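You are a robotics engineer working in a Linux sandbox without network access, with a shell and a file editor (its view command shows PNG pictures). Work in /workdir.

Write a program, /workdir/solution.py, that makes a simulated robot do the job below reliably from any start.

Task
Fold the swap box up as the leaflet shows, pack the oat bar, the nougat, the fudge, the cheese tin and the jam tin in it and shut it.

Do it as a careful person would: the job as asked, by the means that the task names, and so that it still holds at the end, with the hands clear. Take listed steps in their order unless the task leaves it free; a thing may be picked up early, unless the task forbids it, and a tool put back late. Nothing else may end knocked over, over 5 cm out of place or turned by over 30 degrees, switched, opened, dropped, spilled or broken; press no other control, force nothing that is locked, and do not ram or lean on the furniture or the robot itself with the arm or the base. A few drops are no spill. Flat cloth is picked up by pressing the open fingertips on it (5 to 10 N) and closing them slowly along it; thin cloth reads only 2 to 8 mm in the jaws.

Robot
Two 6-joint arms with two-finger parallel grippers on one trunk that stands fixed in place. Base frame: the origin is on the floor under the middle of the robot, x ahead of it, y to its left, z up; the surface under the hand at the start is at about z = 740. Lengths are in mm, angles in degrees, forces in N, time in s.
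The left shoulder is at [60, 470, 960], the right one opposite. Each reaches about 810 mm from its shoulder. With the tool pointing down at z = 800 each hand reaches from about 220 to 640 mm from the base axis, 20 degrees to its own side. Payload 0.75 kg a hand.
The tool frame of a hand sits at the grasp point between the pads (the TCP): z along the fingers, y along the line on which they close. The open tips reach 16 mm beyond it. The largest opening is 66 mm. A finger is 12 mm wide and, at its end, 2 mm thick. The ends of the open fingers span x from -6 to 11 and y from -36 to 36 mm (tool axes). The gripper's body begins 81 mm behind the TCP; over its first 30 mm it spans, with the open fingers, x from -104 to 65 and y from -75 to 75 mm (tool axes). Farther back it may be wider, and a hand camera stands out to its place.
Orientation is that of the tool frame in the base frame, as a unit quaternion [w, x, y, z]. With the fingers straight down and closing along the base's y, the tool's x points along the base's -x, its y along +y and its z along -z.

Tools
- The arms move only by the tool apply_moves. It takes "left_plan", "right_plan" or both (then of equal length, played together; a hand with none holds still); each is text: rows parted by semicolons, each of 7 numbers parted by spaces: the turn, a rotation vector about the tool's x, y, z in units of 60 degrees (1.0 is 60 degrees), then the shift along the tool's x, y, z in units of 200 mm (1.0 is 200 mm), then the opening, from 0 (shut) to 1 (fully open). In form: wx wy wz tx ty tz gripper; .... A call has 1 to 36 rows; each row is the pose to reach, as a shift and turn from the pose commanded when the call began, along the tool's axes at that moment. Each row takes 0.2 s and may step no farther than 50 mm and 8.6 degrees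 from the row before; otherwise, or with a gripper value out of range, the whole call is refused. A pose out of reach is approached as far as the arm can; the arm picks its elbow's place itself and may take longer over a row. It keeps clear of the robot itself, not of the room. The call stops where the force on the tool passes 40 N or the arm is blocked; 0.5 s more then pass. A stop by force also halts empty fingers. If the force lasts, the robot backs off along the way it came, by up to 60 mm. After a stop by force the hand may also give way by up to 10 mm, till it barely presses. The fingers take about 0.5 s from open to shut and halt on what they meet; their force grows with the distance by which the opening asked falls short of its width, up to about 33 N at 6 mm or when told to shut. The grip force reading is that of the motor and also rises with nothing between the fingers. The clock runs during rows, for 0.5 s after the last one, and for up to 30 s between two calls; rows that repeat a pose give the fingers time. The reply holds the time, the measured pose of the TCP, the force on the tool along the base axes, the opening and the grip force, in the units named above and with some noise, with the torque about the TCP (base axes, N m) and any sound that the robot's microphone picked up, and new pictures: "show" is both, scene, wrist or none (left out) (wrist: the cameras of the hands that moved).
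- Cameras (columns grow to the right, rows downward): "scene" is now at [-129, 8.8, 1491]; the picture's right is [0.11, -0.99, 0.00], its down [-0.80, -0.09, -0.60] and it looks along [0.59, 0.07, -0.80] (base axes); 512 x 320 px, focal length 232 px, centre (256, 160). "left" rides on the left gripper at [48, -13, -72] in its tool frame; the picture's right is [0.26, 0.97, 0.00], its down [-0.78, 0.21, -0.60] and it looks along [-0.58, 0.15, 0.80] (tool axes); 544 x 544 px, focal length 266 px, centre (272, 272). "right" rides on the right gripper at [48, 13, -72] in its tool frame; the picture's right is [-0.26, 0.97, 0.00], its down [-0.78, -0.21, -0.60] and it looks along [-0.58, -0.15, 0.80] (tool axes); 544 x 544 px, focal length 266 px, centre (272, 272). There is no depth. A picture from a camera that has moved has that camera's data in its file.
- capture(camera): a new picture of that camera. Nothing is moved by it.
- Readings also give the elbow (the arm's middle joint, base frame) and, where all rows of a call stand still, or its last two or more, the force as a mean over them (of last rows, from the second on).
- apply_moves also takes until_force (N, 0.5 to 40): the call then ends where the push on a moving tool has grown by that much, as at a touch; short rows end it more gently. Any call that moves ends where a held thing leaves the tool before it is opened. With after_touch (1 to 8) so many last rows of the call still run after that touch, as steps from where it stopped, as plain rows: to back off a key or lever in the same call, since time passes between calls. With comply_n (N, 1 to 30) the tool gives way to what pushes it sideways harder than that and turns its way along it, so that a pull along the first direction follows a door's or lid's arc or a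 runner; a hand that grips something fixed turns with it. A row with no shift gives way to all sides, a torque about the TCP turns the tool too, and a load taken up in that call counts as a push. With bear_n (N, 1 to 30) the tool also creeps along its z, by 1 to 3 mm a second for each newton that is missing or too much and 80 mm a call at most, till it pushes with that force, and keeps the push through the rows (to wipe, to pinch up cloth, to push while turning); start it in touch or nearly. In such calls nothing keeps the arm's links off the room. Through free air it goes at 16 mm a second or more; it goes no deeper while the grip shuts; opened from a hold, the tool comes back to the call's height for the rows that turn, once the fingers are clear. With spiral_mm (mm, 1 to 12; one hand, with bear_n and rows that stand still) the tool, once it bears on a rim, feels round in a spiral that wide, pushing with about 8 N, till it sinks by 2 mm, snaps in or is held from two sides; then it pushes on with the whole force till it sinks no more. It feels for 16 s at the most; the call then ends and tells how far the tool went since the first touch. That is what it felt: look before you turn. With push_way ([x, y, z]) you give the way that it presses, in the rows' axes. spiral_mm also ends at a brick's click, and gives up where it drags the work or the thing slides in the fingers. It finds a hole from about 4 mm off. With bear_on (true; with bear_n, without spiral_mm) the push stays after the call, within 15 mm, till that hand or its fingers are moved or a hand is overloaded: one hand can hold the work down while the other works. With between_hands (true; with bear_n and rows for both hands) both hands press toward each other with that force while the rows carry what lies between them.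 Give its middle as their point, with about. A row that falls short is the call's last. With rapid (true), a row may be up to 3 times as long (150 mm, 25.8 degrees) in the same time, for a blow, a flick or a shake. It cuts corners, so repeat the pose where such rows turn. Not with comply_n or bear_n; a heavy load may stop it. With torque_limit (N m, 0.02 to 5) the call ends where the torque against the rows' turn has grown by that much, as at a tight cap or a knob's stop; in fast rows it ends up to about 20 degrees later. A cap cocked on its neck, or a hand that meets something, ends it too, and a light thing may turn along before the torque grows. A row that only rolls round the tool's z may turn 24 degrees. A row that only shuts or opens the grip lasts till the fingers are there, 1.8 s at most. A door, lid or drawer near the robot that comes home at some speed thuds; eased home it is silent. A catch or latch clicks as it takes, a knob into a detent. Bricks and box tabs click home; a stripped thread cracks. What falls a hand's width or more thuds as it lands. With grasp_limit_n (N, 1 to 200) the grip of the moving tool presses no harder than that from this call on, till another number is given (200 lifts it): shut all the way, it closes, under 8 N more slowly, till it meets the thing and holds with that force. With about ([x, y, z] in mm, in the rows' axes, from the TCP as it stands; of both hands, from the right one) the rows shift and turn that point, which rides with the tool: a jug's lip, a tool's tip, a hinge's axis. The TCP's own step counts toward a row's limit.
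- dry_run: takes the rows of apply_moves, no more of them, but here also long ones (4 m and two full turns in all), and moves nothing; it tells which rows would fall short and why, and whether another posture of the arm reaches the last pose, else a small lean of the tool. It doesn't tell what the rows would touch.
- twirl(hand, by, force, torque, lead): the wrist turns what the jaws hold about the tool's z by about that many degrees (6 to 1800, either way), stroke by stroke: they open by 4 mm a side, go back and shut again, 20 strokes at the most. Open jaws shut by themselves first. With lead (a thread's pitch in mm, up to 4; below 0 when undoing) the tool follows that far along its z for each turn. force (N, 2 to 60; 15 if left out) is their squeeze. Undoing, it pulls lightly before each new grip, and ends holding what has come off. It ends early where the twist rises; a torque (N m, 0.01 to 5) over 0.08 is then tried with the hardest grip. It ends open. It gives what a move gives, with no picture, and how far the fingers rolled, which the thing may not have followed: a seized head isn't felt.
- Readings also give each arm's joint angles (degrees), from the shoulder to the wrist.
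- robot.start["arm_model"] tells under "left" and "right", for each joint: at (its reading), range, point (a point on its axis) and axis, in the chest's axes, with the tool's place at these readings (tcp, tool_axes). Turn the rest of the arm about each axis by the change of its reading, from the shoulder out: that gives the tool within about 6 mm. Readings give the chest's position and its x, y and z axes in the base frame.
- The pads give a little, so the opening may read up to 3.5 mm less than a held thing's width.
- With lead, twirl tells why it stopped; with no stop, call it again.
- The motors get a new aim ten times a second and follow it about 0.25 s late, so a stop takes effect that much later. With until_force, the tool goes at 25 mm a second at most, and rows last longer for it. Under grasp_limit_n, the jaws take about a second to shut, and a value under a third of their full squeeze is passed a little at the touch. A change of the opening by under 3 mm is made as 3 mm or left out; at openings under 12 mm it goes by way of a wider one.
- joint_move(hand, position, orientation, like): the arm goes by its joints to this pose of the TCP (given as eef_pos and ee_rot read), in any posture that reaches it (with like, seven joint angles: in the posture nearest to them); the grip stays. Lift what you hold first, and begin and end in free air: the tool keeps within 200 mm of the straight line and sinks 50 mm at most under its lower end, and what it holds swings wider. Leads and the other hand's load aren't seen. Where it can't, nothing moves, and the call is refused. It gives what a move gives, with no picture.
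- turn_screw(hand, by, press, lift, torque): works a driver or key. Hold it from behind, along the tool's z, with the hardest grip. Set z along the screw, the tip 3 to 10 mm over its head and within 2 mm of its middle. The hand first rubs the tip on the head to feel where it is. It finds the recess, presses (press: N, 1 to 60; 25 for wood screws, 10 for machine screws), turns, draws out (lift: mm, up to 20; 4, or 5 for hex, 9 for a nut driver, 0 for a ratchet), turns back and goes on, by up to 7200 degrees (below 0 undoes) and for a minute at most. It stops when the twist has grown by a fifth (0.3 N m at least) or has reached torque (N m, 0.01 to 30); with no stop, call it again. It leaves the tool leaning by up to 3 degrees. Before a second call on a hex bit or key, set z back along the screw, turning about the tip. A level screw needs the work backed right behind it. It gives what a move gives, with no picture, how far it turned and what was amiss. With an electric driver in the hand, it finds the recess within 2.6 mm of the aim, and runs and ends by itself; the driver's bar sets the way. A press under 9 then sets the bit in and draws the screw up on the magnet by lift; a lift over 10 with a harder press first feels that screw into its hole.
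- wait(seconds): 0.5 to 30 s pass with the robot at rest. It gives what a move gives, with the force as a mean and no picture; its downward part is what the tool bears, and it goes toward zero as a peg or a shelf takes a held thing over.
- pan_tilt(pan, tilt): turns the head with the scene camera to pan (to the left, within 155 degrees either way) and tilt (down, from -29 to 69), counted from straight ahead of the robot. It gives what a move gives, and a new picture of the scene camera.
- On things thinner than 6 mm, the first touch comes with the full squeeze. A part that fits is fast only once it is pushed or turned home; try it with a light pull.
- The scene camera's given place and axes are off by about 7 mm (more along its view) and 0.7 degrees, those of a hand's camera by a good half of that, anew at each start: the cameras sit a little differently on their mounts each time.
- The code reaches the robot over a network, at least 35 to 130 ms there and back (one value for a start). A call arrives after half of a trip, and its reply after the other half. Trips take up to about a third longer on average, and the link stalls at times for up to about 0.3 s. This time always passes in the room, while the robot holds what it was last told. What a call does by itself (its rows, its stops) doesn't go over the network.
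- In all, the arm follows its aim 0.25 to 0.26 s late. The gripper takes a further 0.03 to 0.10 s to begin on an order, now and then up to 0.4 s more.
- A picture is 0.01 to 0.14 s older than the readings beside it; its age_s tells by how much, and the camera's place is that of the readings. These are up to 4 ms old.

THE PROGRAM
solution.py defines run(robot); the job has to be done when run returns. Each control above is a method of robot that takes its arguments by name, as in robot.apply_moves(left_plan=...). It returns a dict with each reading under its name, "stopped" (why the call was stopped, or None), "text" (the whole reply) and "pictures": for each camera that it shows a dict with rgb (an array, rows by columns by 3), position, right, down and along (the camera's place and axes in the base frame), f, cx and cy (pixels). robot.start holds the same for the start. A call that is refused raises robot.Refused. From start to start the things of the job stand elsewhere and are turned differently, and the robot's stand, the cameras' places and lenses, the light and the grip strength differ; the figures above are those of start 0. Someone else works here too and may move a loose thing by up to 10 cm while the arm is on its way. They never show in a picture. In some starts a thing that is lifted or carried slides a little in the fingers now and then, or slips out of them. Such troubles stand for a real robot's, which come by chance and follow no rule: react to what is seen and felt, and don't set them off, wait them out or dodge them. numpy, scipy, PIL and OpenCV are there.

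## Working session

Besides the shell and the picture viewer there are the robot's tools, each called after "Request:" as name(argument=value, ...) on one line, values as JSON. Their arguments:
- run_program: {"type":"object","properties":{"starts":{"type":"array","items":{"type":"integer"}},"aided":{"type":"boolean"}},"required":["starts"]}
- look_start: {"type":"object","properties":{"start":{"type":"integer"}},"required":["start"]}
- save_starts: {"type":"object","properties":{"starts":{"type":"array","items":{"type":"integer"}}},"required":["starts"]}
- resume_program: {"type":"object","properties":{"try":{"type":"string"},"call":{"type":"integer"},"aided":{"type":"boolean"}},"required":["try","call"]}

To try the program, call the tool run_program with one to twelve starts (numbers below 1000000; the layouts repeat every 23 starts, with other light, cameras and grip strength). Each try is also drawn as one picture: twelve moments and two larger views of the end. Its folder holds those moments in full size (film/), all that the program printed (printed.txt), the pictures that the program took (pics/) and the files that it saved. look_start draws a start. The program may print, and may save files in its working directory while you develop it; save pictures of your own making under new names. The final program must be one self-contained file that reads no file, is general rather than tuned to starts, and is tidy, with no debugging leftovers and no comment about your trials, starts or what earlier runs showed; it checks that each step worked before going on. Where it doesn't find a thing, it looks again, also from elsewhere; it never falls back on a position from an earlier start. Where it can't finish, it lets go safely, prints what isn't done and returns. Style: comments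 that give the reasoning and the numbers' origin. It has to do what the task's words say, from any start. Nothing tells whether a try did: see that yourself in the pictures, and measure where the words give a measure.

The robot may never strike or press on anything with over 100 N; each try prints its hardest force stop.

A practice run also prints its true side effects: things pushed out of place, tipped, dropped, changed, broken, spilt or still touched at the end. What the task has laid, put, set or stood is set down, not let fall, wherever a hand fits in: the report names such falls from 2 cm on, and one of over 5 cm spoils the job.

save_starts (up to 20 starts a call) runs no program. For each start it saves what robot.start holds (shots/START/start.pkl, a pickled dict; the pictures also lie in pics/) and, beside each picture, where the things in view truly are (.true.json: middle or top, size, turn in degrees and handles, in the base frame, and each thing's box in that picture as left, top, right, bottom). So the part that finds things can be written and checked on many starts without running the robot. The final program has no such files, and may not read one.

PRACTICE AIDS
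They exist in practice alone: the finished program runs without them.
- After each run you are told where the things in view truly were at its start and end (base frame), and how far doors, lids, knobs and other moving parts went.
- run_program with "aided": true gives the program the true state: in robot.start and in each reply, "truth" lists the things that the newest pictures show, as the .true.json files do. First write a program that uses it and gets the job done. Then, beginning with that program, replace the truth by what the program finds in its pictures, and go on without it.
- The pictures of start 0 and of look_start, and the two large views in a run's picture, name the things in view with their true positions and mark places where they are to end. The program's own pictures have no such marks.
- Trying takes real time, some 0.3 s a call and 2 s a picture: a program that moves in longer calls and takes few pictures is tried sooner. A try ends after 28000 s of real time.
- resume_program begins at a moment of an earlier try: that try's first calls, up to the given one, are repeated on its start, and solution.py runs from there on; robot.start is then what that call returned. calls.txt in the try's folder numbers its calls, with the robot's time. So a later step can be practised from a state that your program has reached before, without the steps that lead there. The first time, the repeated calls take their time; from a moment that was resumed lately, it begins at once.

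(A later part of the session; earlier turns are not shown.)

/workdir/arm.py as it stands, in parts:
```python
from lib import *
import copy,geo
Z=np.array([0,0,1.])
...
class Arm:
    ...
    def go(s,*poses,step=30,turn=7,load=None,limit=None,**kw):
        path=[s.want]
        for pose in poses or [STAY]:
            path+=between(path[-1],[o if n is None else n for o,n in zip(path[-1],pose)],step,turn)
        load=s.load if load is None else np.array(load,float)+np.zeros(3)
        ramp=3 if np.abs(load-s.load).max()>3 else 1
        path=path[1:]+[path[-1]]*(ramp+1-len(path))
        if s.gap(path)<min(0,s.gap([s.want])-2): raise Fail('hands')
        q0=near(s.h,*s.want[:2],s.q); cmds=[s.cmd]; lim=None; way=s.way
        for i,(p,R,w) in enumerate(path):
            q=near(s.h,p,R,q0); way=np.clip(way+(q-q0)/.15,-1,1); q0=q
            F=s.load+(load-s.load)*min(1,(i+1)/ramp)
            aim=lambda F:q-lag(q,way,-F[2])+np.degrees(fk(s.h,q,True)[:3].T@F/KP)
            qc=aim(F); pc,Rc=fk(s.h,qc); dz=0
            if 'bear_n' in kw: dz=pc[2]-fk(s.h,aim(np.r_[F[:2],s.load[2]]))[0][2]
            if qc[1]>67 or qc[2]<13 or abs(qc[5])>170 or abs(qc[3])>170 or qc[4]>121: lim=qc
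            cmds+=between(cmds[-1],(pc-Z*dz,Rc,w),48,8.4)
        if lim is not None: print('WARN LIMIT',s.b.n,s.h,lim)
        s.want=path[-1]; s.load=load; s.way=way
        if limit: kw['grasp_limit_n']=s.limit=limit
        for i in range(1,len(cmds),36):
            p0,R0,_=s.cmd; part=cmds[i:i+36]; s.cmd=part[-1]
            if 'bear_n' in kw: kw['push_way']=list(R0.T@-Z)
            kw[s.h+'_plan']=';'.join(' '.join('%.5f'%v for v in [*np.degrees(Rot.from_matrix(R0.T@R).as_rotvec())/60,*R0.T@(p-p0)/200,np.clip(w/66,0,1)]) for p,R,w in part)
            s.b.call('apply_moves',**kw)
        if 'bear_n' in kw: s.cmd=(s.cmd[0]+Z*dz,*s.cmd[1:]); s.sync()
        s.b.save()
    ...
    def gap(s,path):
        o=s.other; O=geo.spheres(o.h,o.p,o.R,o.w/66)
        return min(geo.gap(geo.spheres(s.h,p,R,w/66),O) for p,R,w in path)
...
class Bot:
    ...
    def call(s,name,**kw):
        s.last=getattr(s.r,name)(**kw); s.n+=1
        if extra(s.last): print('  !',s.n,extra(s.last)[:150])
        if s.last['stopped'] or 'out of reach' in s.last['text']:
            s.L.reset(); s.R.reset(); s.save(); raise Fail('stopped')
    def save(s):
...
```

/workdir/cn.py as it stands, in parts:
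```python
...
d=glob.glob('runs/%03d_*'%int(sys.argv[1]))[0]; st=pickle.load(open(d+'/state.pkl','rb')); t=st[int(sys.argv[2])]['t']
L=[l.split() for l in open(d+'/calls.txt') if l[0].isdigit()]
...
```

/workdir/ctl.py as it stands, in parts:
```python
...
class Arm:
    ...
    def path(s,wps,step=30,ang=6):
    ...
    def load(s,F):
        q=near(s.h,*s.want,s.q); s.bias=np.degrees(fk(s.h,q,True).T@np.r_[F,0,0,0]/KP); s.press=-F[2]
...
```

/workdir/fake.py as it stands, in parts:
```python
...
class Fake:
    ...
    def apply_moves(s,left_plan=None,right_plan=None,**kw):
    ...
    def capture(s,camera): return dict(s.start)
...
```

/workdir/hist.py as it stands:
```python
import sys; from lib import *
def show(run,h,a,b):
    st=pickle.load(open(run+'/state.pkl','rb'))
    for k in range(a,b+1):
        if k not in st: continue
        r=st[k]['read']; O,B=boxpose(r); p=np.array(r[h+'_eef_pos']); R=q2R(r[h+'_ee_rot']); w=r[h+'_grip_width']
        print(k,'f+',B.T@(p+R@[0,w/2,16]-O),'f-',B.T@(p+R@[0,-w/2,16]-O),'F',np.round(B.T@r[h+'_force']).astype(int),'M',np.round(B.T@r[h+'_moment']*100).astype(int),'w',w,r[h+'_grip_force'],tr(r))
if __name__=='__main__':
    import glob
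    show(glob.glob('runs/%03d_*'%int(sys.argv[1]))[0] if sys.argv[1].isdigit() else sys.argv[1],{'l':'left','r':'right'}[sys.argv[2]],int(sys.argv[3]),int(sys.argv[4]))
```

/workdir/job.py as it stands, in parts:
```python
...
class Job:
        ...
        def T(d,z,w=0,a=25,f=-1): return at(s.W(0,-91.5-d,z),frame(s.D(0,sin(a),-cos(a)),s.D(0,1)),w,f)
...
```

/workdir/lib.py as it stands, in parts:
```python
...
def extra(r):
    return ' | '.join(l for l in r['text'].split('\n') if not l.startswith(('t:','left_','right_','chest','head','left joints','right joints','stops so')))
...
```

```bash
cd /workdir; cat job.py
```

```text
from arm import *
import model,geo
sin=lambda a:np.sin(np.radians(a)); cos=lambda a:np.cos(np.radians(a))
def leanb(tilt,az,roll=0):
    """tool whose fingers lean by tilt toward azimuth az; roll 0: jaws level, big camera ahead"""
    r=rot(Z,az)[:,0]
    return frame(r*sin(tilt)-Z*cos(tilt),np.cross(Z,r))@rot(Z,roll)
class Job:
    def __init__(s,robot):
        s.b=Bot(robot); s.L,s.R=s.b.L,s.b.R; s.m=s.b.mem; s.fake=hasattr(type(robot),'fake'); s.ang=s.m.setdefault('ang',{})
        s.O,s.B=s.m.get('pose') or boxpose(s.b.last)
    def W(s,u,v,z=0): return s.O+s.B@np.array([u,v,z],float)
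    def D(s,u,v,z=0): return s.B@np.array([u,v,z],float)
    def loc(s,p): return s.B.T@(p-s.O)
    yaw=property(lambda s:np.degrees(np.arctan2(s.B[1,0],s.B[0,0])))
    def see(s,snap=None):
        if not s.fake:
            if snap: s.b.snap(*snap)
            for k in model.PANELS:
                a=hinge(s.b.last,k)
                if a==a: s.ang[k]=a
            if any(t['name']=='swap box' for t in s.b.last['truth']): s.O,s.B=boxpose(s.b.last)
            for t in s.b.last['truth']:
                if t['name']=='swap box lid': p=s.loc(t['pivot']); s.ang['bw']=np.degrees(np.arctan2(p[2]-1.5,p[1]-91.5))
        s.m['pose']=(s.O,s.B)
    def rep(s,tag,a=None,keys=None):
        s.see(); o=''
        if a: o=f"e{np.round(s.B.T@(a.p-a.want[0])).astype(int)} F{np.round(s.B.T@a.F).astype(int)} w{a.w:.0f}"
        C=model.cloud(s.ang)
        for x in (s.L,s.R):
            P,r=geo.spheres(x.h,x.p,x.R,x.w/66); P=(P[10:]-s.O)@s.B
            if x is not a: continue
            for k,c in C.items():
                d=(np.linalg.norm(P[:,None]-c[None],axis=2)-r[10:,None]).min()
                if d<6: print(f'  WARN {x.h} body near {k} {d:.0f} at {tag}')
        old=s.m.get('shown',{}); ch=' '.join(f'{k}={v:.0f}' for k,v in s.ang.items() if abs(v-old.get(k,0))>1.5 or keys and k in keys); s.m['shown']={k:v if abs(v-old.get(k,0))>1.5 else old.get(k,0) for k,v in s.ang.items()}
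        if not s.fake: print(f'#{s.b.n} {tag} {o} box {s.O[0]:.0f},{s.O[1]:.0f},{s.yaw:.0f} {ch}')
    def rise(s,a,z=125):
        if a.load[2]<-1: a.bear(2,(a.p,None,None),settle=4); a.by(Z*22,load=0,step=8); a.sync()
        if a.want[0][2]<740+z-5: a.go((np.r_[a.want[0][:2],740+z],None,None),load=0)
    def reach(s,a,pose,z=125):
        p,R,w=pose; top=np.r_[p[:2],max(p[2],740+z)]; s.rise(a,z); q=ik(a.h,top,R)
        if q is None: raise Fail('unreachable')
        if a.other.load[2]>-1 and a.gap([(top,R,w),pose])<100: s.park(a.other)
        a.jump(top,R,w); a.go(pose)
    def park(s,a): s.rise(a); a.jump(*{'left':([370,330,930 if s.ang.get('lid',0)<10 else 1060],DOWN),'right':([370,-220,900],DOWN)}[a.h])
    def hold(s,a,u,v,tilt,az,roll,force=17,z=14):
        R=leanb(tilt,az,roll)
        if np.linalg.norm(a.tip()-s.W(u,v,3))>12 or np.abs(a.R-R).max()>.15: s.reach(a,at(s.W(u,v,z),R)); a.land(8 if z<20 else 16)
        a.bear(force,bear_on=True)
    def shift(s,a,pt,to,force=17):
        """slide the box with the holding hand till its point pt lies at to"""
        for attempt in range(2):
            s.see(); d=np.r_[to,740]-s.W(*pt)
            if np.linalg.norm(d)<6: break
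            a.bear(8,settle=3); goal=a.p+d+unit(d)*2; a.bear(8,(goal,None,None),side=unit(d)*4,step=10,settle=2)
            for i in range(4):
                e=(goal-a.p)*[1,1,0]
                if np.linalg.norm(e)<3: break
                a.bear(8,(a.want[0]+e*.8,None,None),side=unit(d)*4,step=6,settle=1)
            if s.fake: s.O=s.O+d
            a.bear(8,(a.p,None,None),settle=1); a.bear(force,bear_on=True); s.rep('shifted',a)
    def turn(s,yaw1=0):
        """the right hand is the pivot, the left swings the lid"""
        s.see()
        if abs(s.yaw-yaw1)<4: return
        s.R.bear(8,bear_on=True); s.hold(s.L,0,170,15,-40,0,force=10)
        for attempt in range(4):
            s.see(); d=yaw1-s.yaw
            if abs(d)<2: break
            c=s.R.tip(); p=s.L.want[0]; t=s.L.tip(); n=int(abs(d)/2)+1
            s.L.bear(12,*[(p+(rot(Z,d*k/n)-np.eye(3))@((t-c)*[1,1,0]),None,None) for k in range(1,n+1)],side=unit(np.cross(Z,t-c))*np.sign(d)*4,settle=2)
            if s.fake: s.B=rot(Z,d)@s.B; s.O=s.O+(rot(Z,d)-np.eye(3))@((s.O-c)*[1,1,0])
            s.rep('turned',s.L)
        s.R.bear(20,(s.R.p,None,None),bear_on=True); s.rise(s.L)
    def lift(s,H,name,h,n,length,f,P=22,N=11,rest=20):
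        """pinch-roll. returns the table height reading"""
        n=s.D(*n); ax=np.cross(n,Z); R0=frame(-Z,n*f); RR=lambda a:rot(ax,a)@R0
        a0=-(66-length)/2-1; hover=1.1; g=length-10
        def A(d,z,a,w=66): return at(s.W(*h)+n*d+Z*z,RR(a),w,-f)
        def tip(k): t=H.tip(k*f)-s.W(*h); return np.array([t@n,t[2]])
        def tilt(): return np.degrees(np.arcsin(H.R[2,1]*f))
        s.reach(H,A(a0,24,-10)); H.land(); H.bear(P); zB=tip(1)[1]
        s.rise(H,0); H.go(A(a0,zB+12,5)); H.land(); H.bear(P); zA=tip(-1)[1]
        if s.fake: zA,zB=3.8,1
        tv=np.degrees(np.arcsin((zB-zA)/66)); print(f'zA{zA:.1f} zB{zB:.1f}')
        for attempt in range(6):
            t0=tv+hover
            if attempt: H.go(A(a0,zA+14,t0),A(a0,zA+5,t0),step=15); H.land()
            H.bear(P,A(tip(-1)[0],tip(-1)[1],t0))
            for i in range(3):
                e=tilt()-tv-hover
                if abs(e)<.25 or s.fake: break
                t0-=np.clip(e,-2,2); H.bear(P,A(*tip(-1),t0),settle=2)
            A0,B0=tip(-1),tip(1)
            H.go(*[(None,None,g)]*8,limit=6)
            w=H.w if not s.fake else length+4; dA,z=tip(-1) if not s.fake else (-4,4)
            pre=f'h{hover:.1f} A{A0} B{B0} > A{dA:.0f} B{tip(1)[0]:.0f}'
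            over=w<length-5; stuck=not s.fake and B0[0]-tip(1)[0]<1 and dA-A0[0]>1
            if not over and not stuck:
                H.bear(P,*[(*A(dA,z,t0-a*(hover+.3),w)[:2],g) for a in (.5,1)],settle=2)
                pre+=f' > A{tip(-1)} B{tip(1)}'
                if not s.fake: w=H.w; dA,z=tip(-1)
                H.bear(P,*[(*A(dA,z,t0+a,w)[:2],g) for a in (-.5,0,.5,1,2,3.5,6)],settle=0,limit=N); pre+=f' > A{tip(-1)[0]:.0f} w{H.w:.0f}'
                if H.w>length-5 or s.fake:
                    H.bear(P,*[(*A(dA,z,a,w)[:2],g) for a in np.linspace(t0+12,44,6)],settle=0)
            s.rep(f'roll {pre} > A{tip(-1)}',H)
            if not s.fake: w=H.w; dA,z=tip(-1)
            a=min(tilt(),18)
            try:
                H.bear(P*.8,(*A(dA,z,a,w)[:2],g),settle=0,turn=5)
                H.bear(6,A(dA,z,a),settle=4)
            except Fail: pass
            H.go((H.p+Z*3,None,66),(H.p+Z*25,None,66),A(-16,55,0),load=0,step=10); H.sync()
            s.see()
            if s.fake or (s.ang[name]+(name=='iw')*s.ang['wt']>rest): return zB
            hover+=.5*stuck-.5*over
        raise Fail('lift')
    def crease(s,name,h,n,length,goal,f):
        """lift a panel off the table and fold it over. h: point on the hinge, n: outward; f: finger (+-1) that is outermost"""
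        H=s.L; zB=s.lift(H,name,h,n,length,f,rest=15); n=s.D(*n); R0=frame(-Z,n*f); h0=s.W(*h); k=length/49
        def Bf(d,z,w=66): return at(h0+n*d+Z*(z+zB),R0,w,f)
        def arc(t,r,w=66): return Bf(r*k*cos(t)+1.5*sin(t),1.5+r*k*sin(t)-1.5*cos(t),w)
        H.go(Bf(length+9,45),Bf(length+9,4),limit=200)
        s.R.bear(22,side=n*4,settle=2,bear_on=True)
        H.go(Bf(45*k,8*k),Bf(35*k,22*k),Bf(22*k,30*k),arc(75,35),arc(90,35,55),arc(110,37,40),step=8,load=-n*5)
        H.go(*[arc(t,40,30) for t in np.linspace(120,min(goal,150),4)],step=8,load=-n*4-Z*10)
        if goal>150:
            for n_,t in ((18,152),(25,160),(28,goal)):
                H.bear(n_,(np.r_[arc(t,42,30)[0][:2],H.want[0][2]],None,None),step=3,settle=6); s.see()
                if s.fake or s.ang[name]>goal-5: break
            H.bear(10,settle=4)
        s.rep('over',H)
        H.go(*[arc(t,38,30) for t in np.linspace(goal,70,6)],Bf(30,65,30),step=15,load=0); H.sync()
        s.R.bear(17,(s.R.p,None,None),settle=2,bear_on=True)
        if s.fake: s.ang.update({name:.59*(goal-16),name[0]+'fe':-37,name[0]+'be':-37})
        s.rep(name)
    def ear(s,H,su,sv,goal=162,r=30,z=25):
        name={-1:'L',1:'R'}[su]+{-1:'f',1:'b'}[sv]+'e'; s.see(); k=su*sv
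        def P(e,side=87,w=0,up=0): return at(s.W(su*(101.5+35/np.tan(np.radians(side))-r*sin(e)),sv*(88+r*cos(e)),z+up),frame(-Z,s.D(k*cos(max(e,-20)),sin(max(e,-20)))),w)
        e0=s.ang.get(name,0); s0=s.ang.get(name[0]+'s',88)
        s.reach(H,P(e0,s0,36,35))
        H.go(P(e0,s0,36),P(e0,s0),STAY,STAY,step=12,limit=200)
        es=np.linspace(e0,goal,int((goal-e0)/6.5))[1:]
        H.go(*[P(e,up=3) for e in es if e<45],turn=8.2,load=Z*2); s.rep('earmid',H)
        H.go(*[P(e) for e in es if e>=45],turn=8.2,load=0); s.rep('earmax',H)
        H.go(*[P(e) for e in np.linspace(goal,92,10)[1:]],P(90,w=24),STAY,P(90,w=24,up=35),P(90,w=24,up=70),turn=8.2)
        if s.fake: s.ang[name]=85
        s.rep(name)
    def front(s,phase):
        H=s.R; s.see()
        def T(d,z,w=0,a=25,f=-1): return at(s.W(0,-91.5-d,z),frame(s.D(0,sin(a),-cos(a)),s.D(0,1)),w,f)
        def P(fw,top,r=42):
            return np.array([49*cos(fw)+7*cos(fw+top*.3)+(r-7)*cos(fw+top)+2*sin(fw+top),1.5+49*sin(fw)+7*sin(fw+top*.3)+(r-7)*sin(fw+top)-2*cos(fw+top)])
        def two(p,q): return T(*p,np.hypot(*(p-q)),np.degrees(np.arctan2(q[1]-p[1],p[0]-q[0])))
        if phase==0:
            s.reach(H,T(116,14)); H.land(2); z=s.loc(H.tip())[2] if not s.fake else 0; s.rep(f'table{z:.1f}',H)
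            H.go(T(116,z+1.5),T(103,z+1.5),T(98,z+6),T(92,z+17),T(82,z+32),T(68,z+44),step=6,load=s.D(0,2)); s.rep('up1',H)
            H.go(*[T(*P(a,60)) for a in range(20,71,10)],step=8); s.rep('up2',H)
            H.go(T(*P(55,40)),T(70,90),step=12,load=0)
            if s.fake: s.ang.update(fw=30,wt=8,iw=24)
        elif phase==1:
            s.reach(H,T(112,12))
            H.go(*[T(*P(0,t,52.6)+[2,-12]) for t in (30,45,60,75)],*[T(*P(0,t,38)) for t in (90,105,120)],step=8,load=s.D(0,3)); s.rep('top1',H)
            H.drive(*[T(*P(0,t,36)) for t in (135,150)],step=6,load=s.D(0,2,-7),most=14); s.rep('top2',H); s.b.snap('right')
            H.go(*[T(*P(0,t,38)) for t in (120,90,70)],T(70,75),step=12,load=0)
            if s.fake: s.ang.update(fw=18,wt=20,iw=50)
        else:
            p=T(66,5,66,45); s.reach(H,(p[0]-p[1][:,2]*60,*p[1:]),100); H.go(p); s.rep('under',H)
            H.go(T(42,5,66,45),*[T(38*cos(a)+2,38*sin(a),66,45) for a in (30,45,60,72)],T(5,36,66,45),step=8,load=s.D(0,3)); s.rep('up',H); s.b.snap('right')
            o=np.array([5,34.])
            H.drive(*[two(o,P(86,t,36)) for t in (75,95,115)],step=6,load=-Z*7,most=16); s.rep('down1',H); s.b.snap('right')
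            H.drive(two(o-[0,4],P(86,135,36)),two(o-[0,12],P(88,155,38)),step=5,most=16); s.rep('down2',H)
            p=at(s.W(0,-88,16),frame(-Z,s.D(0,1)))
            H.go(p,STAY,STAY,STAY,STAY,load=0,limit=200); s.rep('squeezed',H); s.b.snap('right')
            H.go((p[0]+s.D(0,6),None,None),(p[0]-s.D(0,6),None,None),p,step=3); s.rep('rocked',H)
            H.go((None,None,30),STAY,STAY,(p[0]+Z*70,None,None)); s.b.snap('right')
            if s.fake: s.ang.update(fw=90,wt=90,iw=90,Ls=90,Rs=90)
        s.rep('front')
    def lidframe(s,bw=None,lid=None):
        bw=s.ang.get('bw',0) if bw is None else bw; lid=s.ang.get('lid',0) if lid is None else lid; S=bw+lid
        return s.W(0,91.5+49.2*cos(bw),1.5+49.2*sin(bw)),s.D(0,cos(S),sin(S)),s.D(0,-sin(S),cos(S))
    def wall(s,z,a=0,v=-88,w=0,u=0): return at(s.W(u,v,z),frame(s.D(0,sin(a),-cos(a)),s.D(0,1)),w)
    def fork(s,p,e,w=66,f=-1):
        """left hand at elevation e; finger f (-1: the one behind the lid) at p"""
        return at(p,frame(-s.D(0,cos(e),sin(e)),s.D(0,sin(e),-cos(e))),w,-f)
    def back(s,top=100,uL=-40,uR=40):
        L,R=s.L,s.R; s.see()
        s.reach(R,s.wall(20,w=36,u=uR)); R.go(s.wall(20,u=uR),STAY,STAY,limit=200)
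        def tipped(a):
            p,M,w=s.wall(20,u=uR); Q=rot(s.D(1,0),a); c=s.W(0,-93,0); return c+Q@(p-c),Q@M,0
        R.go(*[tipped(a) for a in (5,10,15,20)])
        p=s.W(uL,300,98); s.reach(L,s.fork(p+s.D(0,cos(35),sin(35))*60,35)); L.go(s.fork(p,35)); s.b.snap('scene')
        R.go(*[tipped(a) for a in (15,10,5,0,-3)],load=-Z*8); s.rep('untipped',R)
        def P(S):
            h,t,n=s.lidframe(min(S,90),max(S-90,0)); return s.fork(h+t*183-n*2+s.D(uL,0),min(S+8,85))
        L.go(*[P(S) for S in np.arange(30,top+1,5)]); s.rep('raised',L); s.b.snap('scene')
        def G(bw,lid,w=0,a=186):
            h,t,n=s.lidframe(bw,lid); return s.fork(h+t*a+s.D(uL,0),bw+lid,w,0)
        L.go(G(88,10,66),step=15); L.go(G(88,10),STAY,STAY,limit=200)
        L.go(*[G(88-70*k,10+85*k) for k in np.linspace(0,1,10)[1:]]); s.b.snap('scene'); s.rep('lidmax',L)
        L.go(G(25,70),G(30,48),G(30,48,50),STAY,G(30,48,50,250))
        R.go(tipped(0),load=0); R.go((None,None,40),STAY,STAY); s.rise(R)
        if s.fake: s.ang.update(bw=30,lid=48)
        s.b.snap('scene'); s.rep('back')
        if s.ang['bw']+s.ang['lid']<50: raise Fail('back')
    def flip(s,H,poses):
        """jaws are symmetric: the half turn that keeps the last joint farthest from its ends"""
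        def worst(M):
            q=ik(H.h,poses[0][0],poses[0][1]@M); m=0
            for p,R,w in poses: q=near(H.h,p,R@M,q); m=max(m,abs(q[5]))
            return max(m-165,-H.gap([(p,R@M,w) for p,R,w in poses]))
        return min((np.eye(3),rot(Z,180)),key=worst)
    def squeeze(s,H,name,h,t,U,n,r=25,depth=28,e0=60,lean=12,off=0,out=0):
        """h: top end of the hinge, t: along it toward the hand, U: where the panel points when flat, n: where it points at 90"""
        M=np.eye(3)
        def Q(A,B,a=-depth,w=None,k=1,du=0,dn=off):
            A,B=[h+t*a+U*(p[0]+du)+n*(p[1]+dn) for p in (A,B)]
            return at((A+B)/2,frame(n*sin(lean*k)-t*cos(lean*k),B-A)@M,min(66,np.linalg.norm(B-A)) if w is None else w)
        on=lambda e:(r*cos(e)+3*sin(e),r*sin(e)-3*cos(e))
        first=(-10,-32),(on(e0)[0]+20,r-7); last=(-r,-3),(-r,15)
        M=s.flip(H,[Q(*first),Q(*last)])
        s.reach(H,Q(*first,45,66,du=out,dn=0),z=60); H.go(Q(*first,w=66,du=out,dn=0),Q(*first,w=66,dn=0),step=15); s.rep('in',H)
        H.go(Q((-14,-5),(on(e0)[0]+18,r-3)),step=6,turn=5); s.rep('caught',H)
        H.drive(Q((-20,-5),on(92)),Q((-r,-3),on(125),k=.5),step=6,turn=5,tol=5,most=8); s.rep('pushed',H)
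        H.go(Q((-r,-3),on(145),w=0,k=0),Q(*last,w=0,k=0),STAY,STAY,STAY,load=0,limit=200); s.rep('squeezed',H)
        H.go(Q(*last,w=30,k=0),Q((0,-30),(0,36),dn=0,k=0),Q((out,-30),(out,36),dn=0,k=0),Q((out,-30),(out,36),55,dn=0,k=0),step=15)
        if s.fake: s.ang[name]=88
        s.b.snap('scene'); s.rep(name)
    def earsq(s,H,su,sv):
        s.see(); s.squeeze(H,{-1:'L',1:'R'}[su]+{-1:'f',1:'b'}[sv]+'e',s.W(su*101.5,sv*88,48),Z,s.D(0,sv),s.D(-su,0),r=34,e0=72,lean=0)
    def wing(s,su,goal=125):
        H=s.L; name={-1:'Lw',1:'Rw'}[su]; s.see(['scene']); h,t,n=s.lidframe(); U=s.D(su,0); h=h+U*96; M=np.eye(3)
        def P(e,w=0,a=152,r=26): return at(h+t*a+(U*cos(e)+n*sin(e))*r,frame(-t,U*sin(e)-n*cos(e))@M,w)
        e0=s.ang.get(name,0); M=s.flip(H,[P(e) for e in np.linspace(e0,goal,5)])
        s.reach(H,P(e0,66,215)); H.go(P(e0,66),P(e0),STAY,STAY,step=15,limit=200)
        H.go(*[P(e) for e in np.linspace(e0,goal,18)[1:]],turn=8.2); s.rep('twist',H); s.b.snap('scene')
        H.go(*[P(e) for e in np.linspace(goal,70,8)[1:]],P(70,30),STAY,P(70,30,235),turn=8.2); s.b.snap('scene'); s.rep('let go',H)
        if s.fake: s.ang[name]=65
        h,t,n=s.lidframe(); s.squeeze(H,name,h+U*96+t*170,t,U,n,off=10,out=40)
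    def flap(s,goal=115):
        H=s.L; s.see(['scene']); b0,l0=s.ang.get('bw',0),s.ang.get('lid',0)
        def P(e,bw,lid,w=0,r=14):
            h,t,n=s.lidframe(bw,lid); return s.fork(h+t*172.3+(t*cos(e)+n*sin(e))*r,bw+lid+e,w,0)
        e0=s.ang.get('flap',0)
        s.reach(H,P(e0,b0,l0,66,70)); H.go(P(e0,b0,l0,66),P(e0,b0,l0),STAY,STAY,step=15,limit=200)
        path=[P(e0+(goal-e0)*k,b0+(15-b0)*k,l0+(18-l0)*k) for k in np.linspace(0,1,17)]
        H.go(*path[1:],turn=8.2); s.rep('flapmax',H); s.b.snap('scene')
        H.go(P(85,16,28),P(58,17,36),P(58,17,36,40),STAY,P(58,17,36,40,75),turn=8.2)
        if s.fake: s.ang.update(flap=55,bw=16,lid=37)
        s.rep('flap')
```

```bash
cd /workdir; cat chain.py; echo ------; cat solution.py; echo -----; cat geo.py; echo ----; cat model.py; echo ---; cat fake.py; cat cn.py
```

```text
import sys,os; sys.path.insert(0,'/workdir')
from job import *
def run(robot):
    j=Job(robot); L,R=j.L,j.R
    H1=(R,0,-64,38,90,-45)
    def s1(): j.park(L); j.hold(*H1); j.shift(R,(0,0),(406,145)); j.turn()
    def s2(): j.see(['scene']); j.hold(*H1); j.shift(R,(-101.5,62),(308,208)); j.crease('Ls',(-101.5,62),(-1,0),49,163,1); j.rise(L)
    def s3(): j.hold(*H1); j.shift(R,(101.5,62),(508,208)); j.crease('Rs',(101.5,62),(1,0),49,163,1); j.rise(L)
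    def s4(): j.hold(*H1); j.ear(L,1,1)
    def s5(): j.hold(*H1); j.ear(L,-1,1)
    def s6(): j.park(L); j.hold(R,58,-137,37,88,167); j.ear(L,-1,-1)
    def s7(): j.park(L); j.hold(R,-63,-137,30,96,114); j.shift(R,(101.5,-88),(440,76)); j.ear(L,1,-1)
    def s8(): j.park(L); j.park(R); j.lift(L,'iw',(0,-147.4),(0,-1),45.6,-1,rest=8)
    H2=(L,5,15,30,-92,-50)
    def s9(): j.hold(*H2); j.front(0); j.rise(R); j.shift(L,(0,0),(355,110))
    def s10(): j.hold(L,15,-108,47,-92,-11,z=26); j.front(1); j.rise(R)
    def s11(): j.hold(*H2); j.shift(L,(0,0),(355,80)); j.front(2); j.rise(R)
    for k,f in enumerate([s1,s2,s3,s4,s5,s6,s7,s8,s9,s10,s11],1):
        if j.m.get('done',0)>=k: continue
        for attempt in range(2):
            try: f(); break
            except Fail as e:
                print('FAIL',k,e)
                if attempt or k>=10 or str(e)!='stopped': return
                for a in (L,R):
                    if a.p[2]<850 and (a is L)==(k<9): a.go((None,None,max(a.w,30))); a.by(Z*25,step=8); j.rise(a)
        j.m['done']=k; j.b.save(); print('==',k,'@',j.b.n)
------
import sys,os; sys.path.insert(0,'/workdir')
from job import *
def run(robot):
    j=Job(robot); L,R=j.L,j.R
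    if j.fake: j.O=np.array([364,77,740.]); j.B=np.eye(3); j.ang.update(Ls=90,Rs=90,Lfe=90,Rfe=90,Lbe=75,Rbe=75,fw=90,wt=90,iw=90)
    H3=(R,0,45,32,75,0)
    def s12(): j.park(L); j.hold(R,0,-35,38,90,-45); j.earsq(L,1,1); j.earsq(L,-1,1); j.park(L); j.see(["scene"])
    def s13(): j.back()
    def s14(): j.hold(*H3,force=22,z=14); j.wing(1)
    def s15(): j.hold(*H3,force=22); j.wing(-1)
    def s16(): j.flap()
    for k,f in enumerate([s12,s13,s14,s15,s16],12):
        if j.m.get('done',0)>=k: continue
        f()
        j.m['done']=k; j.b.save(); print('==',k,'@',j.b.n)
-----
from lib import *
def spheres(h,p,R,g):
    w=33*g; S=[]
    for s in(-1,1):
        for z,r in((11,5),(-3,9),(-22,15),(-45,20),(-68,18)): S.append((0,s*(w+r*.45),z,r))
    S+=[(0,y,-93,16) for y in range(-60,61,20)]
    S+=[(0,0,-125,36),(0,0,-150,36),(-83,0,-122,29),(-52,0,-135,22),(52,-13*SIDE[h],-80,15),(30,-13*SIDE[h],-85,10),(0,0,-185,35),(0,0,-215,35)]
    S=np.array(S,float); P=p+S[:,:3]@R.T; r=S[:,3]
    q=ik(h,p,R)
    if q is not None:
        a=np.radians(q[1]+OFF); E=np.array([60,470*SIDE[h],960.])+rot([0,0,1],q[0])@np.array([np.sin(a),0,np.cos(a)])*L1
        Wp=p-R[:,2]*200; P=np.r_[P,[Wp+(E-Wp)*k/6 for k in range(1,7)]]; r=np.r_[r,[28]*6]
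    return P,r
def gap(a,b):
    (P,r),(Q,s)=a,b
    return (np.linalg.norm(P[:,None]-Q[None],axis=2)-r[:,None]-s[None]).min()
----
from lib import *
def _m(P): return [(-u,v) for u,v in P]
def _sym(P): return P+_m(P)[::-1]
EAR=[(103,88),(103,144),(139,144),(148,135),(148,88)]
WING=[(96,146),(120,152),(133,168),(137,190),(137,300),(130,311),(96,311)]
# name: parent, point on hinge, outward direction, outline (flat layout)
PANELS={'base':(None,None,None,_sym([(101.5,-91.5),(101.5,91.5)])),
 'Rs':('base',(101.5,0),(1,0),[(101.5,-88),(150.5,-88),(150.5,88),(101.5,88)]),
 'Ls':('base',(-101.5,0),(-1,0),_m([(101.5,-88),(150.5,-88),(150.5,88),(101.5,88)])),
 'Rbe':('Rs',(125,88),(0,1),EAR),'Lbe':('Ls',(-125,88),(0,1),_m(EAR)),
 'Rfe':('Rs',(125,-88),(0,-1),[(u,-v) for u,v in EAR]),'Lfe':('Ls',(-125,-88),(0,-1),[(-u,-v) for u,v in EAR]),
 'fw':('base',(0,-91.5),(0,-1),_sym([(101.5,-91.5),(101.5,-140.5)])),
 'wt':('fw',(0,-140.5),(0,-1),_sym([(98,-140.5),(98,-147.4)])),
 'iw':('wt',(0,-147.4),(0,-1),_sym([(98,-147.4),(98,-193),(73,-193),(73,-196),(38,-196),(38,-193)])),
 'bw':('base',(0,91.5),(0,1),_sym([(101.5,91.5),(101.5,140.7)])),
 'lid':('bw',(0,140.7),(0,1),_sym([(96,140.7),(96,313)])),
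 'flap':('lid',(0,313),(0,1),_sym([(93,313),(93,340),(83,355)])),
 'Rw':('lid',(96,230),(1,0),WING),'Lw':('lid',(-96,230),(-1,0),_m(WING))}
def frames(ang):
    T={}
    for k,(par,h,n,_) in PANELS.items():
        if par is None: T[k]=(np.eye(3),np.zeros(3)); continue
        R=rot([n[1],-n[0],0],ang.get(k,0)); h=np.r_[h,1.5]; R0,t0=T[par]
        T[k]=(R0@R,R0@(h-R@h)+t0)
    return T
def cloud(ang,st=8):
    out={}
    for k,(R,t) in frames(ang).items():
        P=np.array(PANELS[k][3],float); lo,hi=P.min(0),P.max(0)
        U,V=np.meshgrid(np.linspace(lo[0],hi[0],int((hi[0]-lo[0])/st)+2),np.linspace(lo[1],hi[1],int((hi[1]-lo[1])/st)+2))
        out[k]=np.c_[U.ravel(),V.ravel(),U.ravel()*0+1.5]@R.T+t
    return out
---
"""offline stand-in: follows commands exactly, warns on reach / joint limits / hand clearance"""
import sys,os,json,copy; sys.path.insert(0,'/workdir')
from geo import *
class Fake:
    class Refused(Exception): pass
    fake=True
    def __init__(s,start=0):
        s.start=pickle.load(open(f'/workdir/shots/{start}/start.pkl','rb'))
        s.start['truth']=json.load(open(f'/workdir/shots/{start}/pics/000_scene.true.json'))['things']
        s.st={h:[np.array(s.start[h+'_eef_pos']),q2R(s.start[h+'_ee_rot']),1.] for h in SIDE}; s.n=0; s.t=0; s.log=[]; s.q={h:ik(h,*s.st[h][:2]) for h in SIDE}
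    def chk(s,w):
        from arm import near
        for h in SIDE:
            p,R,g=s.st[h]
            if ik(h,p,R) is None: w['reach '+h]=p; continue
            q=s.q[h]=near(h,p,R,s.q[h])
            if q[1]>68 or q[2]<11 or abs(q[3])>175 or q[4]>122 or q[4]<-100 or abs(q[5])>172: w['joint '+h]=q
            P,r=spheres(h,p,R,g); z=(P[10:,2]-r[10:]).min()-740
            if z<22: w['table '+h]=min(z,w.get('table '+h,99))
            d=np.hypot(np.maximum(P[:,0]-175,0),np.maximum(P[:,2]-833,0))-r
            if d.min()<8: w['deck '+h]=min(d.min(),w.get('deck '+h,99))
        s.log.append((s.n,copy.deepcopy(s.st)))
        d=gap(*[spheres(h,*s.st[h]) for h in SIDE])
        if d<25: w['hands']=min(d,w.get('hands',99))
    def rep(s,w):
        s.n+=1
        if w: print('  WARN call',s.n,{k:np.round(v,0) for k,v in w.items()})
        r=dict(s.start); r.update(stopped=None,text='',t=s.t)
        for h in SIDE:
            p,R,g=s.st[h]; q=s.q[h]; k=-SIDE[h]
            r.update({h+'_eef_pos':p,h+'_ee_rot':R2q(R),h+'_grip_width':66*g,h+'_joint angles':[k*q[0],q[1],0,q[2],k*q[3],q[4],k*q[5]]})
        return r
    def apply_moves(s,left_plan=None,right_plan=None,**kw):
        pl={h:np.array([[float(v) for v in r.split()] for r in t.split(';')]) for h,t in(('left',left_plan),('right',right_plan)) if t}
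        s0=copy.deepcopy(s.st); w={}
        for i in range(len(next(iter(pl.values())))):
            for h,rows in pl.items():
                p,R,g=s0[h]; r=rows[i]; s.st[h]=[p+R@r[3:6]*200,R@Rot.from_rotvec(np.radians(r[:3]*60)).as_matrix(),r[6]]
                if 'bear_n' in kw:
                    p,R,g=s.st[h]; p[2]+=743-min((p+R@[0,k*33*g,16])[2] for k in(-1,1))
            s.chk(w); s.t+=.2
        s.t+=.5
        return s.rep(w)
    def joint_move(s,hand,position,orientation,like=None):
        k=-SIDE[hand]; s.st[hand][:2]=np.array(position),q2R(orientation); s.q[hand]=np.array([k*like[0],like[1],like[3],k*like[4],like[5],k*like[6]]); w={}; s.chk(w); s.t+=2
        return s.rep(w)
    def capture(s,camera): return dict(s.start)
    def wait(s,seconds): return s.rep({})
    def pan_tilt(s,**kw): return s.rep({})
if __name__=='__main__':
    import runpy,builtins
    os.makedirs('/tmp/fk',exist_ok=True); os.chdir('/tmp/fk')
    pr=print
    if 'v' not in sys.argv: builtins.print=lambda *a,**k: pr(*a,**k) if k or a and ('WARN' in str(a[0]) or 'FAIL' in str(a[0]) or '==' in str(a[0])) else None
    f=Fake(int(sys.argv[1]) if len(sys.argv)>1 else 0); runpy.run_path('/workdir/solution.py')['run'](f); pr('calls',f.n,'t',f.t); pickle.dump(f.log,open('/tmp/fk/log.pkl','wb'))
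import pickle,sys,glob
d=glob.glob('runs/%03d_*'%int(sys.argv[1]))[0]; st=pickle.load(open(d+'/state.pkl','rb')); t=st[int(sys.argv[2])]['t']
L=[l.split() for l in open(d+'/calls.txt') if l[0].isdigit()]
print(d, min((l for l in L if l[3]!='capture'),key=lambda l:abs(float(l[1])-t)))
open('resume.txt','w').write('/workdir/'+d+' '+' '.join(sys.argv[3:]))
```

```bash
cd /workdir; tail -25 runs/060_start0/printed.txt | cut -c1-260; tail -5 runs/060_start0/calls.txt | cut -c1-400; python3 hist.py 60 l 330 360 | tail -14
```

```text
  ! 350 left hand out of reach, approached as far as the arm can: row 1 (row 1: the arm can't take that pose from this posture; short by 0.0 mm and 3.0 degree
Traceback (most recent call last):
  File "solution.py", line 14, in run
    f()
    ~^^
  File "solution.py", line 9, in s14
    def s14(): j.hold(*H3,force=22,z=14); j.wing(1)
                                          ~~~~~~^^^
  File "/workdir/job.py", line 240, in wing
    h,t,n=s.lidframe(); s.squeeze(H,name,h+U*96+t*170,t,U,n,off=10,out=40)
                        ~~~~~~~~~^^^^^^^^^^^^^^^^^^^^^^^^^^^^^^^^^^^^^^^^^
  File "/workdir/job.py", line 227, in squeeze
    H.go(Q(*last,w=30,k=0),Q((0,-30),(0,36),dn=0,k=0),Q((out,-30),(out,36),dn=0,k=0),Q((out,-30),(out,36),55,dn=0,k=0),step=15)
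    ~~~~^^^^^^^^^^^^^^^^^^^^^^^^^^^^^^^^^^^^^^^^^^^^^^^^^^^^^^^^^^^^^^^^^^^^^^^^^^^^^^^^^^^^^^^^^^^^^^^^^^^^^^^^^^^^^^^^^^^^^^^
  File "/workdir/arm.py", line 62, in go
    s.b.call('apply_moves',**kw)
    ~~~~~~~~^^^^^^^^^^^^^^^^^^^^
  File "/workdir/arm.py", line 105, in call
    s.L.reset(); s.R.reset(); s.save(); raise Fail('stopped')
                                        ^^^^^^^^^^^^^^^^^^^^^
arm.Fail: stopped
356 640.9 s apply_moves
357 642.1 s apply_moves
358 642.9 s apply_moves
359 645.1 s apply_moves
360 646.5 s apply_moves
337 f+ [123.2 233.4 223.8] f- [122.4 171.5 246.3] F [-8  2 -2] M [10 20 -8] w 65.9 0.0 box[368, 73, 741]y-4t0 bw=32 Rbe=91 Lbe=94 Rs=91 Ls=90 iw=85 flap=-1 wt=94 fw=89 Lfe=90
338 f+ [127.9 231.4 223.6] f- [126.4 169.7 246.6] F [1 0 3] M [12 21 -7] w 65.9 0.1 box[368, 73, 741]y-4t0 bw=32 Rbe=91 Lbe=94 Rs=91 Ls=90 iw=85 wt=94 fw=89 flap=-1 Lfe=90
339 f+ [124.9 180.4 168.9] f- [124.9 178.7 169.5] F [-4  2  2] M [  5 -19   7] w 1.8 32.8 box[368, 74, 741]y-4t0 bw=32 Rw=3 Rbe=91 Lbe=94 Rs=91 Ls=90 iw=85 flap=-1 wt=94 fw=89 Lfe=90
340 f+ [ 82.8 160.9 176.7] f- [ 81.  162.  176.3] F [10 -3  0] M [22 52 15] w 2.2 32.7 box[368, 74, 741]y-4t0 bw=34 Rw=124 Rbe=91 Lbe=94 flap=-24 Rs=91 Ls=90 lid=36 iw=85 wt=94 fw=89
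341 f+ [120.4 192.  253.8] f- [ 92.3 182.2 256.6] F [ 1 -1 -5] M [-14 -12   7] w 29.9 0.0 box[369, 74, 741]y-4t0 bw=35 Rbe=91 Lbe=94 Rs=91 Ls=90 iw=85 flap=-9 wt=94 fw=89 Lfe=90 lid=34
342 f+ [128.5 237.6 212.3] f- [172.7 197.8 240.5] F [-11   1  -2] M [12  4  0] w 65.9 0.0 box[369, 74, 741]y-4t0 bw=35 Rbe=91 Lbe=94 Rs=91 Ls=90 iw=85 wt=94 fw=89 Lfe=90 Rw=63 lid=34
343 f+ [128.7 237.5 211.5] f- [173.  197.9 239.9] F [6 0 2] M [ 12  17 -13] w 65.9 0.0 box[369, 74, 741]y-4t0 bw=35 Rbe=91 Lbe=94 Rs=91 Ls=90 iw=85 wt=94 fw=89 Lfe=90 Rw=63 lid=34
344 f+ [ 84.8 209.5 145.5] f- [129.1 169.7 173.9] F [12 -1 -1] M [  9  15 -14] w 65.9 0.1 box[369, 75, 741]y-4t0 Rw=63 bw=35 Rbe=91 Lbe=94 Rs=91 Ls=90 flap=-9 iw=85 wt=94 fw=89 lid=34
345 f+ [ 82.6 177.7 162.2] f- [129.  156.2 178.2] F [ 4 -1 -4] M [ -3  17 -17] w 53.6 0.3 box[369, 75, 741]y-4t0 Rw=63 bw=37 Rbe=91 Lbe=94 Rs=91 Ls=90 flap=-9 iw=85 lid=37 wt=94 fw=89
346 f+ [ 85.  180.7 165. ] f- [ 98.1 158.7 177.5] F [15 -1 -1] M [-3  9 15] w 28.4 0.6 box[367, 77, 741]y-3t0 Rw=114 bw=37 Rbe=91 Lbe=94 flap=-9 Rs=91 Ls=90 lid=36 iw=85 wt=94 fw=89
347 f+ [ 82.2 178.5 163.9] f- [ 95.2 156.1 176.4] F [16 -1  0] M [ 1 17  9] w 28.8 1.2 box[367, 77, 741]y-3t0 Rw=121 bw=34 Rbe=91 Lbe=94 flap=-9 Rs=91 Ls=90 lid=40 iw=85 wt=94 fw=89
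348 f+ [ 78.  173.3 163.1] f- [ 90.6 150.5 175.5] F [10  0  0] M [ -5 -17  24] w 28.8 2.0 box[366, 77, 741]y-3t0 Rw=126 bw=32 Rbe=91 Lbe=94 flap=-9 Rs=90 Ls=90 lid=44 iw=85 wt=94 fw=89
349 f+ [ 82.  172.4 167.2] f- [ 82.1 166.4 169.6] F [11 -2  0] M [29 23 29] w 6.5 24.8 box[366, 77, 741]y-3t0 Rw=172 bw=36 Rbe=91 flap=-9 Lbe=94 Rs=90 lid=38 Ls=90 iw=85 wt=94 fw=89
350 f+ [ 82.3 184.1 162.8] f- [ 83.  156.2 174.2] F [-2  0  0] M [ -8 -13  17] w 30.2 0.4 box[366, 77, 741]y-3t0 Rw=133 bw=34 Rbe=91 flap=-9 Lbe=94 Rs=90 Ls=90 lid=36 iw=85 wt=94 fw=89
```

View /workdir/start0/pics/000_scene.png

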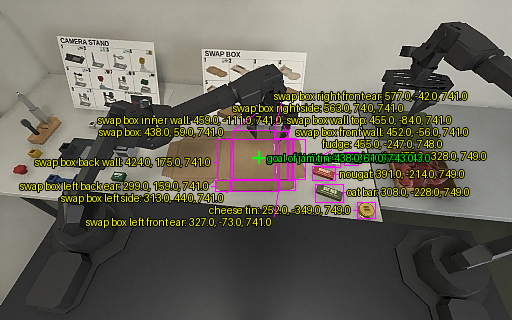

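```bash
cd /workdir; python3 -c "
import pickle
st=pickle.load(open('runs/060_start0/state.pkl','rb'))
for k in range(337,351):
    if k in st: print(k,st[k]['read']['left_joint angles'])
import json
print(pickle.load(open('shots/0/start.pkl','rb'))['arm_model']['left'])
" | cut -c1-900
```

```text
337 [16.2, 21.5, 0.0, 76.1, 19.8, 77.4, 8.2]
338 [16.2, 21.7, 0.0, 75.9, 20.0, 76.6, 7.8]
339 [18.7, 26.1, 0.0, 81.6, 20.9, 67.2, 6.9]
340 [22.4, 19.1, 0.0, 91.4, 21.0, 63.3, -113.0]
341 [18.4, 18.7, 0.0, 76.5, 19.4, 78.9, -58.6]
342 [8.1, 27.2, 0.0, 73.4, 35.1, 78.0, 39.1]
343 [8.1, 27.3, 0.0, 73.5, 35.2, 77.9, 39.1]
344 [11.9, 23.8, 0.0, 92.5, 38.8, 63.3, 32.3]
345 [14.9, 23.2, 0.0, 91.2, 38.4, 62.8, 53.8]
346 [17.2, 18.5, 0.0, 96.2, 31.7, 60.0, 27.0]
347 [17.6, 18.3, 0.0, 96.7, 31.7, 59.8, 26.9]
348 [18.5, 18.2, 0.0, 96.8, 31.3, 59.9, 27.0]
349 [20.2, 17.3, 0.0, 96.4, 24.0, 60.4, 7.7]
350 [20.1, 17.3, 0.0, 96.4, 24.1, 60.4, 8.0]
{'at': [57.56, 43.91, 0.0, 37.69, 0.08, 99.54, 57.21], 'range': [[-175.0, 175.0], [-104.0, 70.0], [0.0, 0.0], [2.0, 178.0], [-175.0, 175.0], [-105.0, 126.0], [-175.0, 175.0]], 'point': [[60.0, 470.0, -48.0], [60.0, 470.0, 0.0], [60.0, 470.0, 0.0], [194.6, 258.2, 174.8], [300.7, 91.2, 204.1], [353.8, 7.7, 218.7], [352.6, 9.4, 113.9]], 'axis': [[0.0, 0.0, -1.0], [0.844, 0.5364, 0.0], [0.0, 0.0, 0.0], [0.844, 0.5364, 0.0], [-0.5306, 0.8349, -0.1461], [0.8441, 0.5362, -0.0014], [0.0118, -0.0161, 0.9998]], 'slides': [False, False, False, False, False, False, False], 'tcp': [351.5, 10.9, 19.0], 'tool_axes': [[-0.9999, 0.0054, 0.0111], [0.0056, 0.9999, 0.016], [-0.011, 0.0161, -0.9998]]}
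```

```bash
cd /workdir; cp solution.py lidchain.py; python3 cn.py 60 349; cat > solution.py <<'E'
import sys,os; sys.path.insert(0,'/workdir')
from job import *
def run(robot):
    j=Job(robot); L,R=j.L,j.R
    for rows in ['0 0 0 0 0 0 0','0 0 0 0 0 0 .45','0 0 .05 0 0 0 .45','0 0 0 0 .03 0 .45']:
        r=robot.dry_run(left_plan=rows); print(rows,'>',r['text'][:400])
    print(L.cmd[0],L.p,np.degrees(Rot.from_matrix(L.cmd[1].T@L.R).as_rotvec()),L.gap([L.want]))
    r=robot.apply_moves(left_plan='0 0 0 0 0 0 .45;0 0 0 0 0 0 .45'); print(extra(r))
    r=robot.capture(camera='left')
E
```

```text
runs/060_start0 ['359', '645.1', 's', 'apply_moves']
```

Request:
resume_program(try="060_start0", call=359, aided=true)

```text
start 0: the program ran to its end; ended at 647 s after 6 calls; force stops 0; side effects: swap box is still touched; swap box lid is still touched; swap box right dust is still touched; picture: runs/061_start0/film.png
truly, at the start (base frame, mm): swap box middle [438.0, 59.0, 741.0], turned 7.0 degrees; oat bar middle [308.0, -228.0, 749.0], turned -107.0 degrees; swap box inside top [438.0, 61.0, 743.0], turned 7.0 degrees; nougat middle [391.0, -214.0, 749.0], turned -106.0 degrees; fudge middle [455.0, -247.0, 748.0], turned -93.0 degrees; cheese tin middle [252.0, -349.0, 749.0], turned -81.0 degrees; jam tin middle [475.0, -328.0, 749.0], turned -88.0 degrees; swap box left side middle [313.0, 44.0, 741.0], turned to 0.0 degrees (shut 90.0, open 0.0); swap box left front ear middle [327.0, -73.0, 741.0], turned to -0.0 degrees (shut 90.0, open 0.0); swap box front wall middle [452.0, -56.0, 741.0], turned to -0.0 degrees (shut 90.0, open 0.0); swap box wall top middle [455.0, -84.0, 741.0], turned to -0.0 degrees (shut 90.0,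 open 0.0); swap box left back ear middle [299.0, 159.0, 741.0], turned to 0.0 degrees (shut 90.0, open 0.0); swap box inner wall middle [459.0, -111.0, 741.0], turned to 0.0 degrees (shut 90.0, open 0.0); swap box back wall middle [424.0, 175.0, 741.0], turned to -0.0 degrees (shut 90.0, open 0.0); swap box right side middle [563.0, 74.0, 741.0], turned to 0.0 degrees (shut 90.0, open 0.0); swap box right front ear middle [577.0, -42.0, 741.0], turned to -0.0 degrees (shut 90.0, open 0.0)
truly, at the end (base frame, mm): swap box middle [366.0, 77.0, 741.0], turned -3.0 degrees; oat bar middle [308.0, -228.0, 749.0], turned -107.0 degrees; swap box inside top [366.0, 79.0, 743.0], turned -3.0 degrees; nougat middle [391.0, -214.0, 749.0], turned -106.0 degrees; cheese tin middle [252.0, -349.0, 749.0], turned -81.0 degrees; swap box right lid wing middle [457.0, 223.0, 858.0], turned to 134.1 degrees (shut 90.0, open 0.0); swap box back wall middle [371.0, 189.0, 755.0], turned to 34.3 degrees (shut 90.0, open 0.0); swap box right back ear middle [444.0, 162.0, 766.0], turned to 90.8 degrees (shut 90.0, open 0.0); swap box lid flap middle [375.0, 278.0, 949.0], turned to -8.7 degrees (shut 90.0, open 0.0); swap box left back ear middle [296.0, 167.0, 766.0], turned to 93.9 degrees (shut 90.0, open 0.0); swap box right side middle [468.0, 73.0, 766.0], turned to 90.5 degrees (shut 90.0, open 0.0); swap box left side middle [265.0, 82.0, 766.0], turned to 89.8 degrees (shut 90.0, open 0.0); swap box lid middle [374.0, 239.0, 850.0], turned to 35.7 degrees (shut 90.0, open 0.0); swap box inner wall middle [363.0, -7.0, 766.0], turned to 85.0 degrees (shut 90.0, open 0.0); swap box wall top middle [362.0, -11.0, 790.0], turned to 94.2 degrees (shut 90.0, open 0.0); swap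 box front wall middle [362.0, -14.0, 766.0], turned to 89.4 degrees (shut 90.0, open 0.0)
truly, parts that move: swap box left side turns from 90 (shut) to 0 (open) degrees: 0 at the start, 0 to 89.8 on the way, 89.8 at the end; swap box left front ear turns from 90 (shut) to 0 (open) degrees: -0 at the start, -0 to 89.6 on the way, 89.6 at the end; swap box front wall turns from 90 (shut) to 0 (open) degrees: -0 at the start, -0 to 89.4 on the way, 89.4 at the end; swap box wall top turns from 90 (shut) to 0 (open) degrees: -0 at the start, -0 to 94.2 on the way, 94.2 at the end; swap box left back ear turns from 90 (shut) to 0 (open) degrees: 0 at the start, 0 to 94 on the way, 93.9 at the end; swap box inner wall turns from 90 (shut) to 0 (open) degrees: 0 at the start, 0 to 85 on the way, 85 at the end; swap box back wall turns from 90 (shut) to 0 (open) degrees: -0 at the start, -0 to 37 on the way, 34.3 at the end; swap box right side turns from 90 (shut) to 0 (open) degrees: 0 at the start, 0 to 90.6 on the way, 90.5 at the end
0 0 0 0 0 0 0 > every row is in reach
0 0 0 0 0 0 .45 > every row is in reach
0 0 .05 0 0 0 .45 > every row is in reach
0 0 0 0 .03 0 .45 > every row is in reach
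[453.4 243.4 935.7] [455.6 249.2 923.1] [ 0.3 -0.1 -3.3] 112.0248506225793
left hand out of reach, approached as far as the arm can: row 1 (row 1: the arm can't take that pose from this posture; short by 0.0 mm and 3.0 degrees)
```

```bash
cd /workdir; python3 - <<'E'
s=open('arm.py').read()
s=s.replace("""        for i in range(1,len(cmds),36):
            p0,R0,_=s.cmd; part=cmds[i:i+36]; s.cmd=part[-1]
""","""        i=1
        while i<len(cmds):
            p0,R0,_=s.cmd; part=cmds[i:i+36]; s.cmd=part[-1]
""")
s=s.replace("""            s.b.call('apply_moves',**kw)
""","""            k=s.b.call('apply_moves',**kw) or len(part); s.cmd=part[k-1]; i+=k
""")
s=s.replace("""        if s.last['stopped'] or 'out of reach' in s.last['text']:
""","""        m=re.search(r'row (\\d+):.*?short by ([\\d.]+) mm and ([\\d.]+) deg',s.last['text'])
        if m and not s.last['stopped'] and float(m[2])<3 and float(m[3])<7: return int(m[1])
        if s.last['stopped'] or 'out of reach' in s.last['text']:
""").replace("import copy,geo","import copy,geo,re")
open('arm.py','w').write(s)
E
cp lidchain.py solution.py; python3 fake.py 0; python3 cn.py 55 330 13
```

```text
  WARN call 18 {'hands': np.float64(14.0)}
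  WARN call 19 {'hands': np.float64(14.0)}
  WARN call 20 {'hands': np.float64(1.0)}
  WARN call 21 {'hands': np.float64(3.0)}
== 12 @ 23
== 13 @ 42
== 14 @ 63
== 15 @ 83
  WARN call 87 {'hands': np.float64(19.0)}
  WARN left body near lid -18 at flapmax
  WARN left body near flap -16 at flapmax
  WARN left body near Rw -15 at flapmax
== 16 @ 88
calls 88 t 171.59999999999897
runs/055_start0 ['337', '604.8', 's', 'apply_moves']
```

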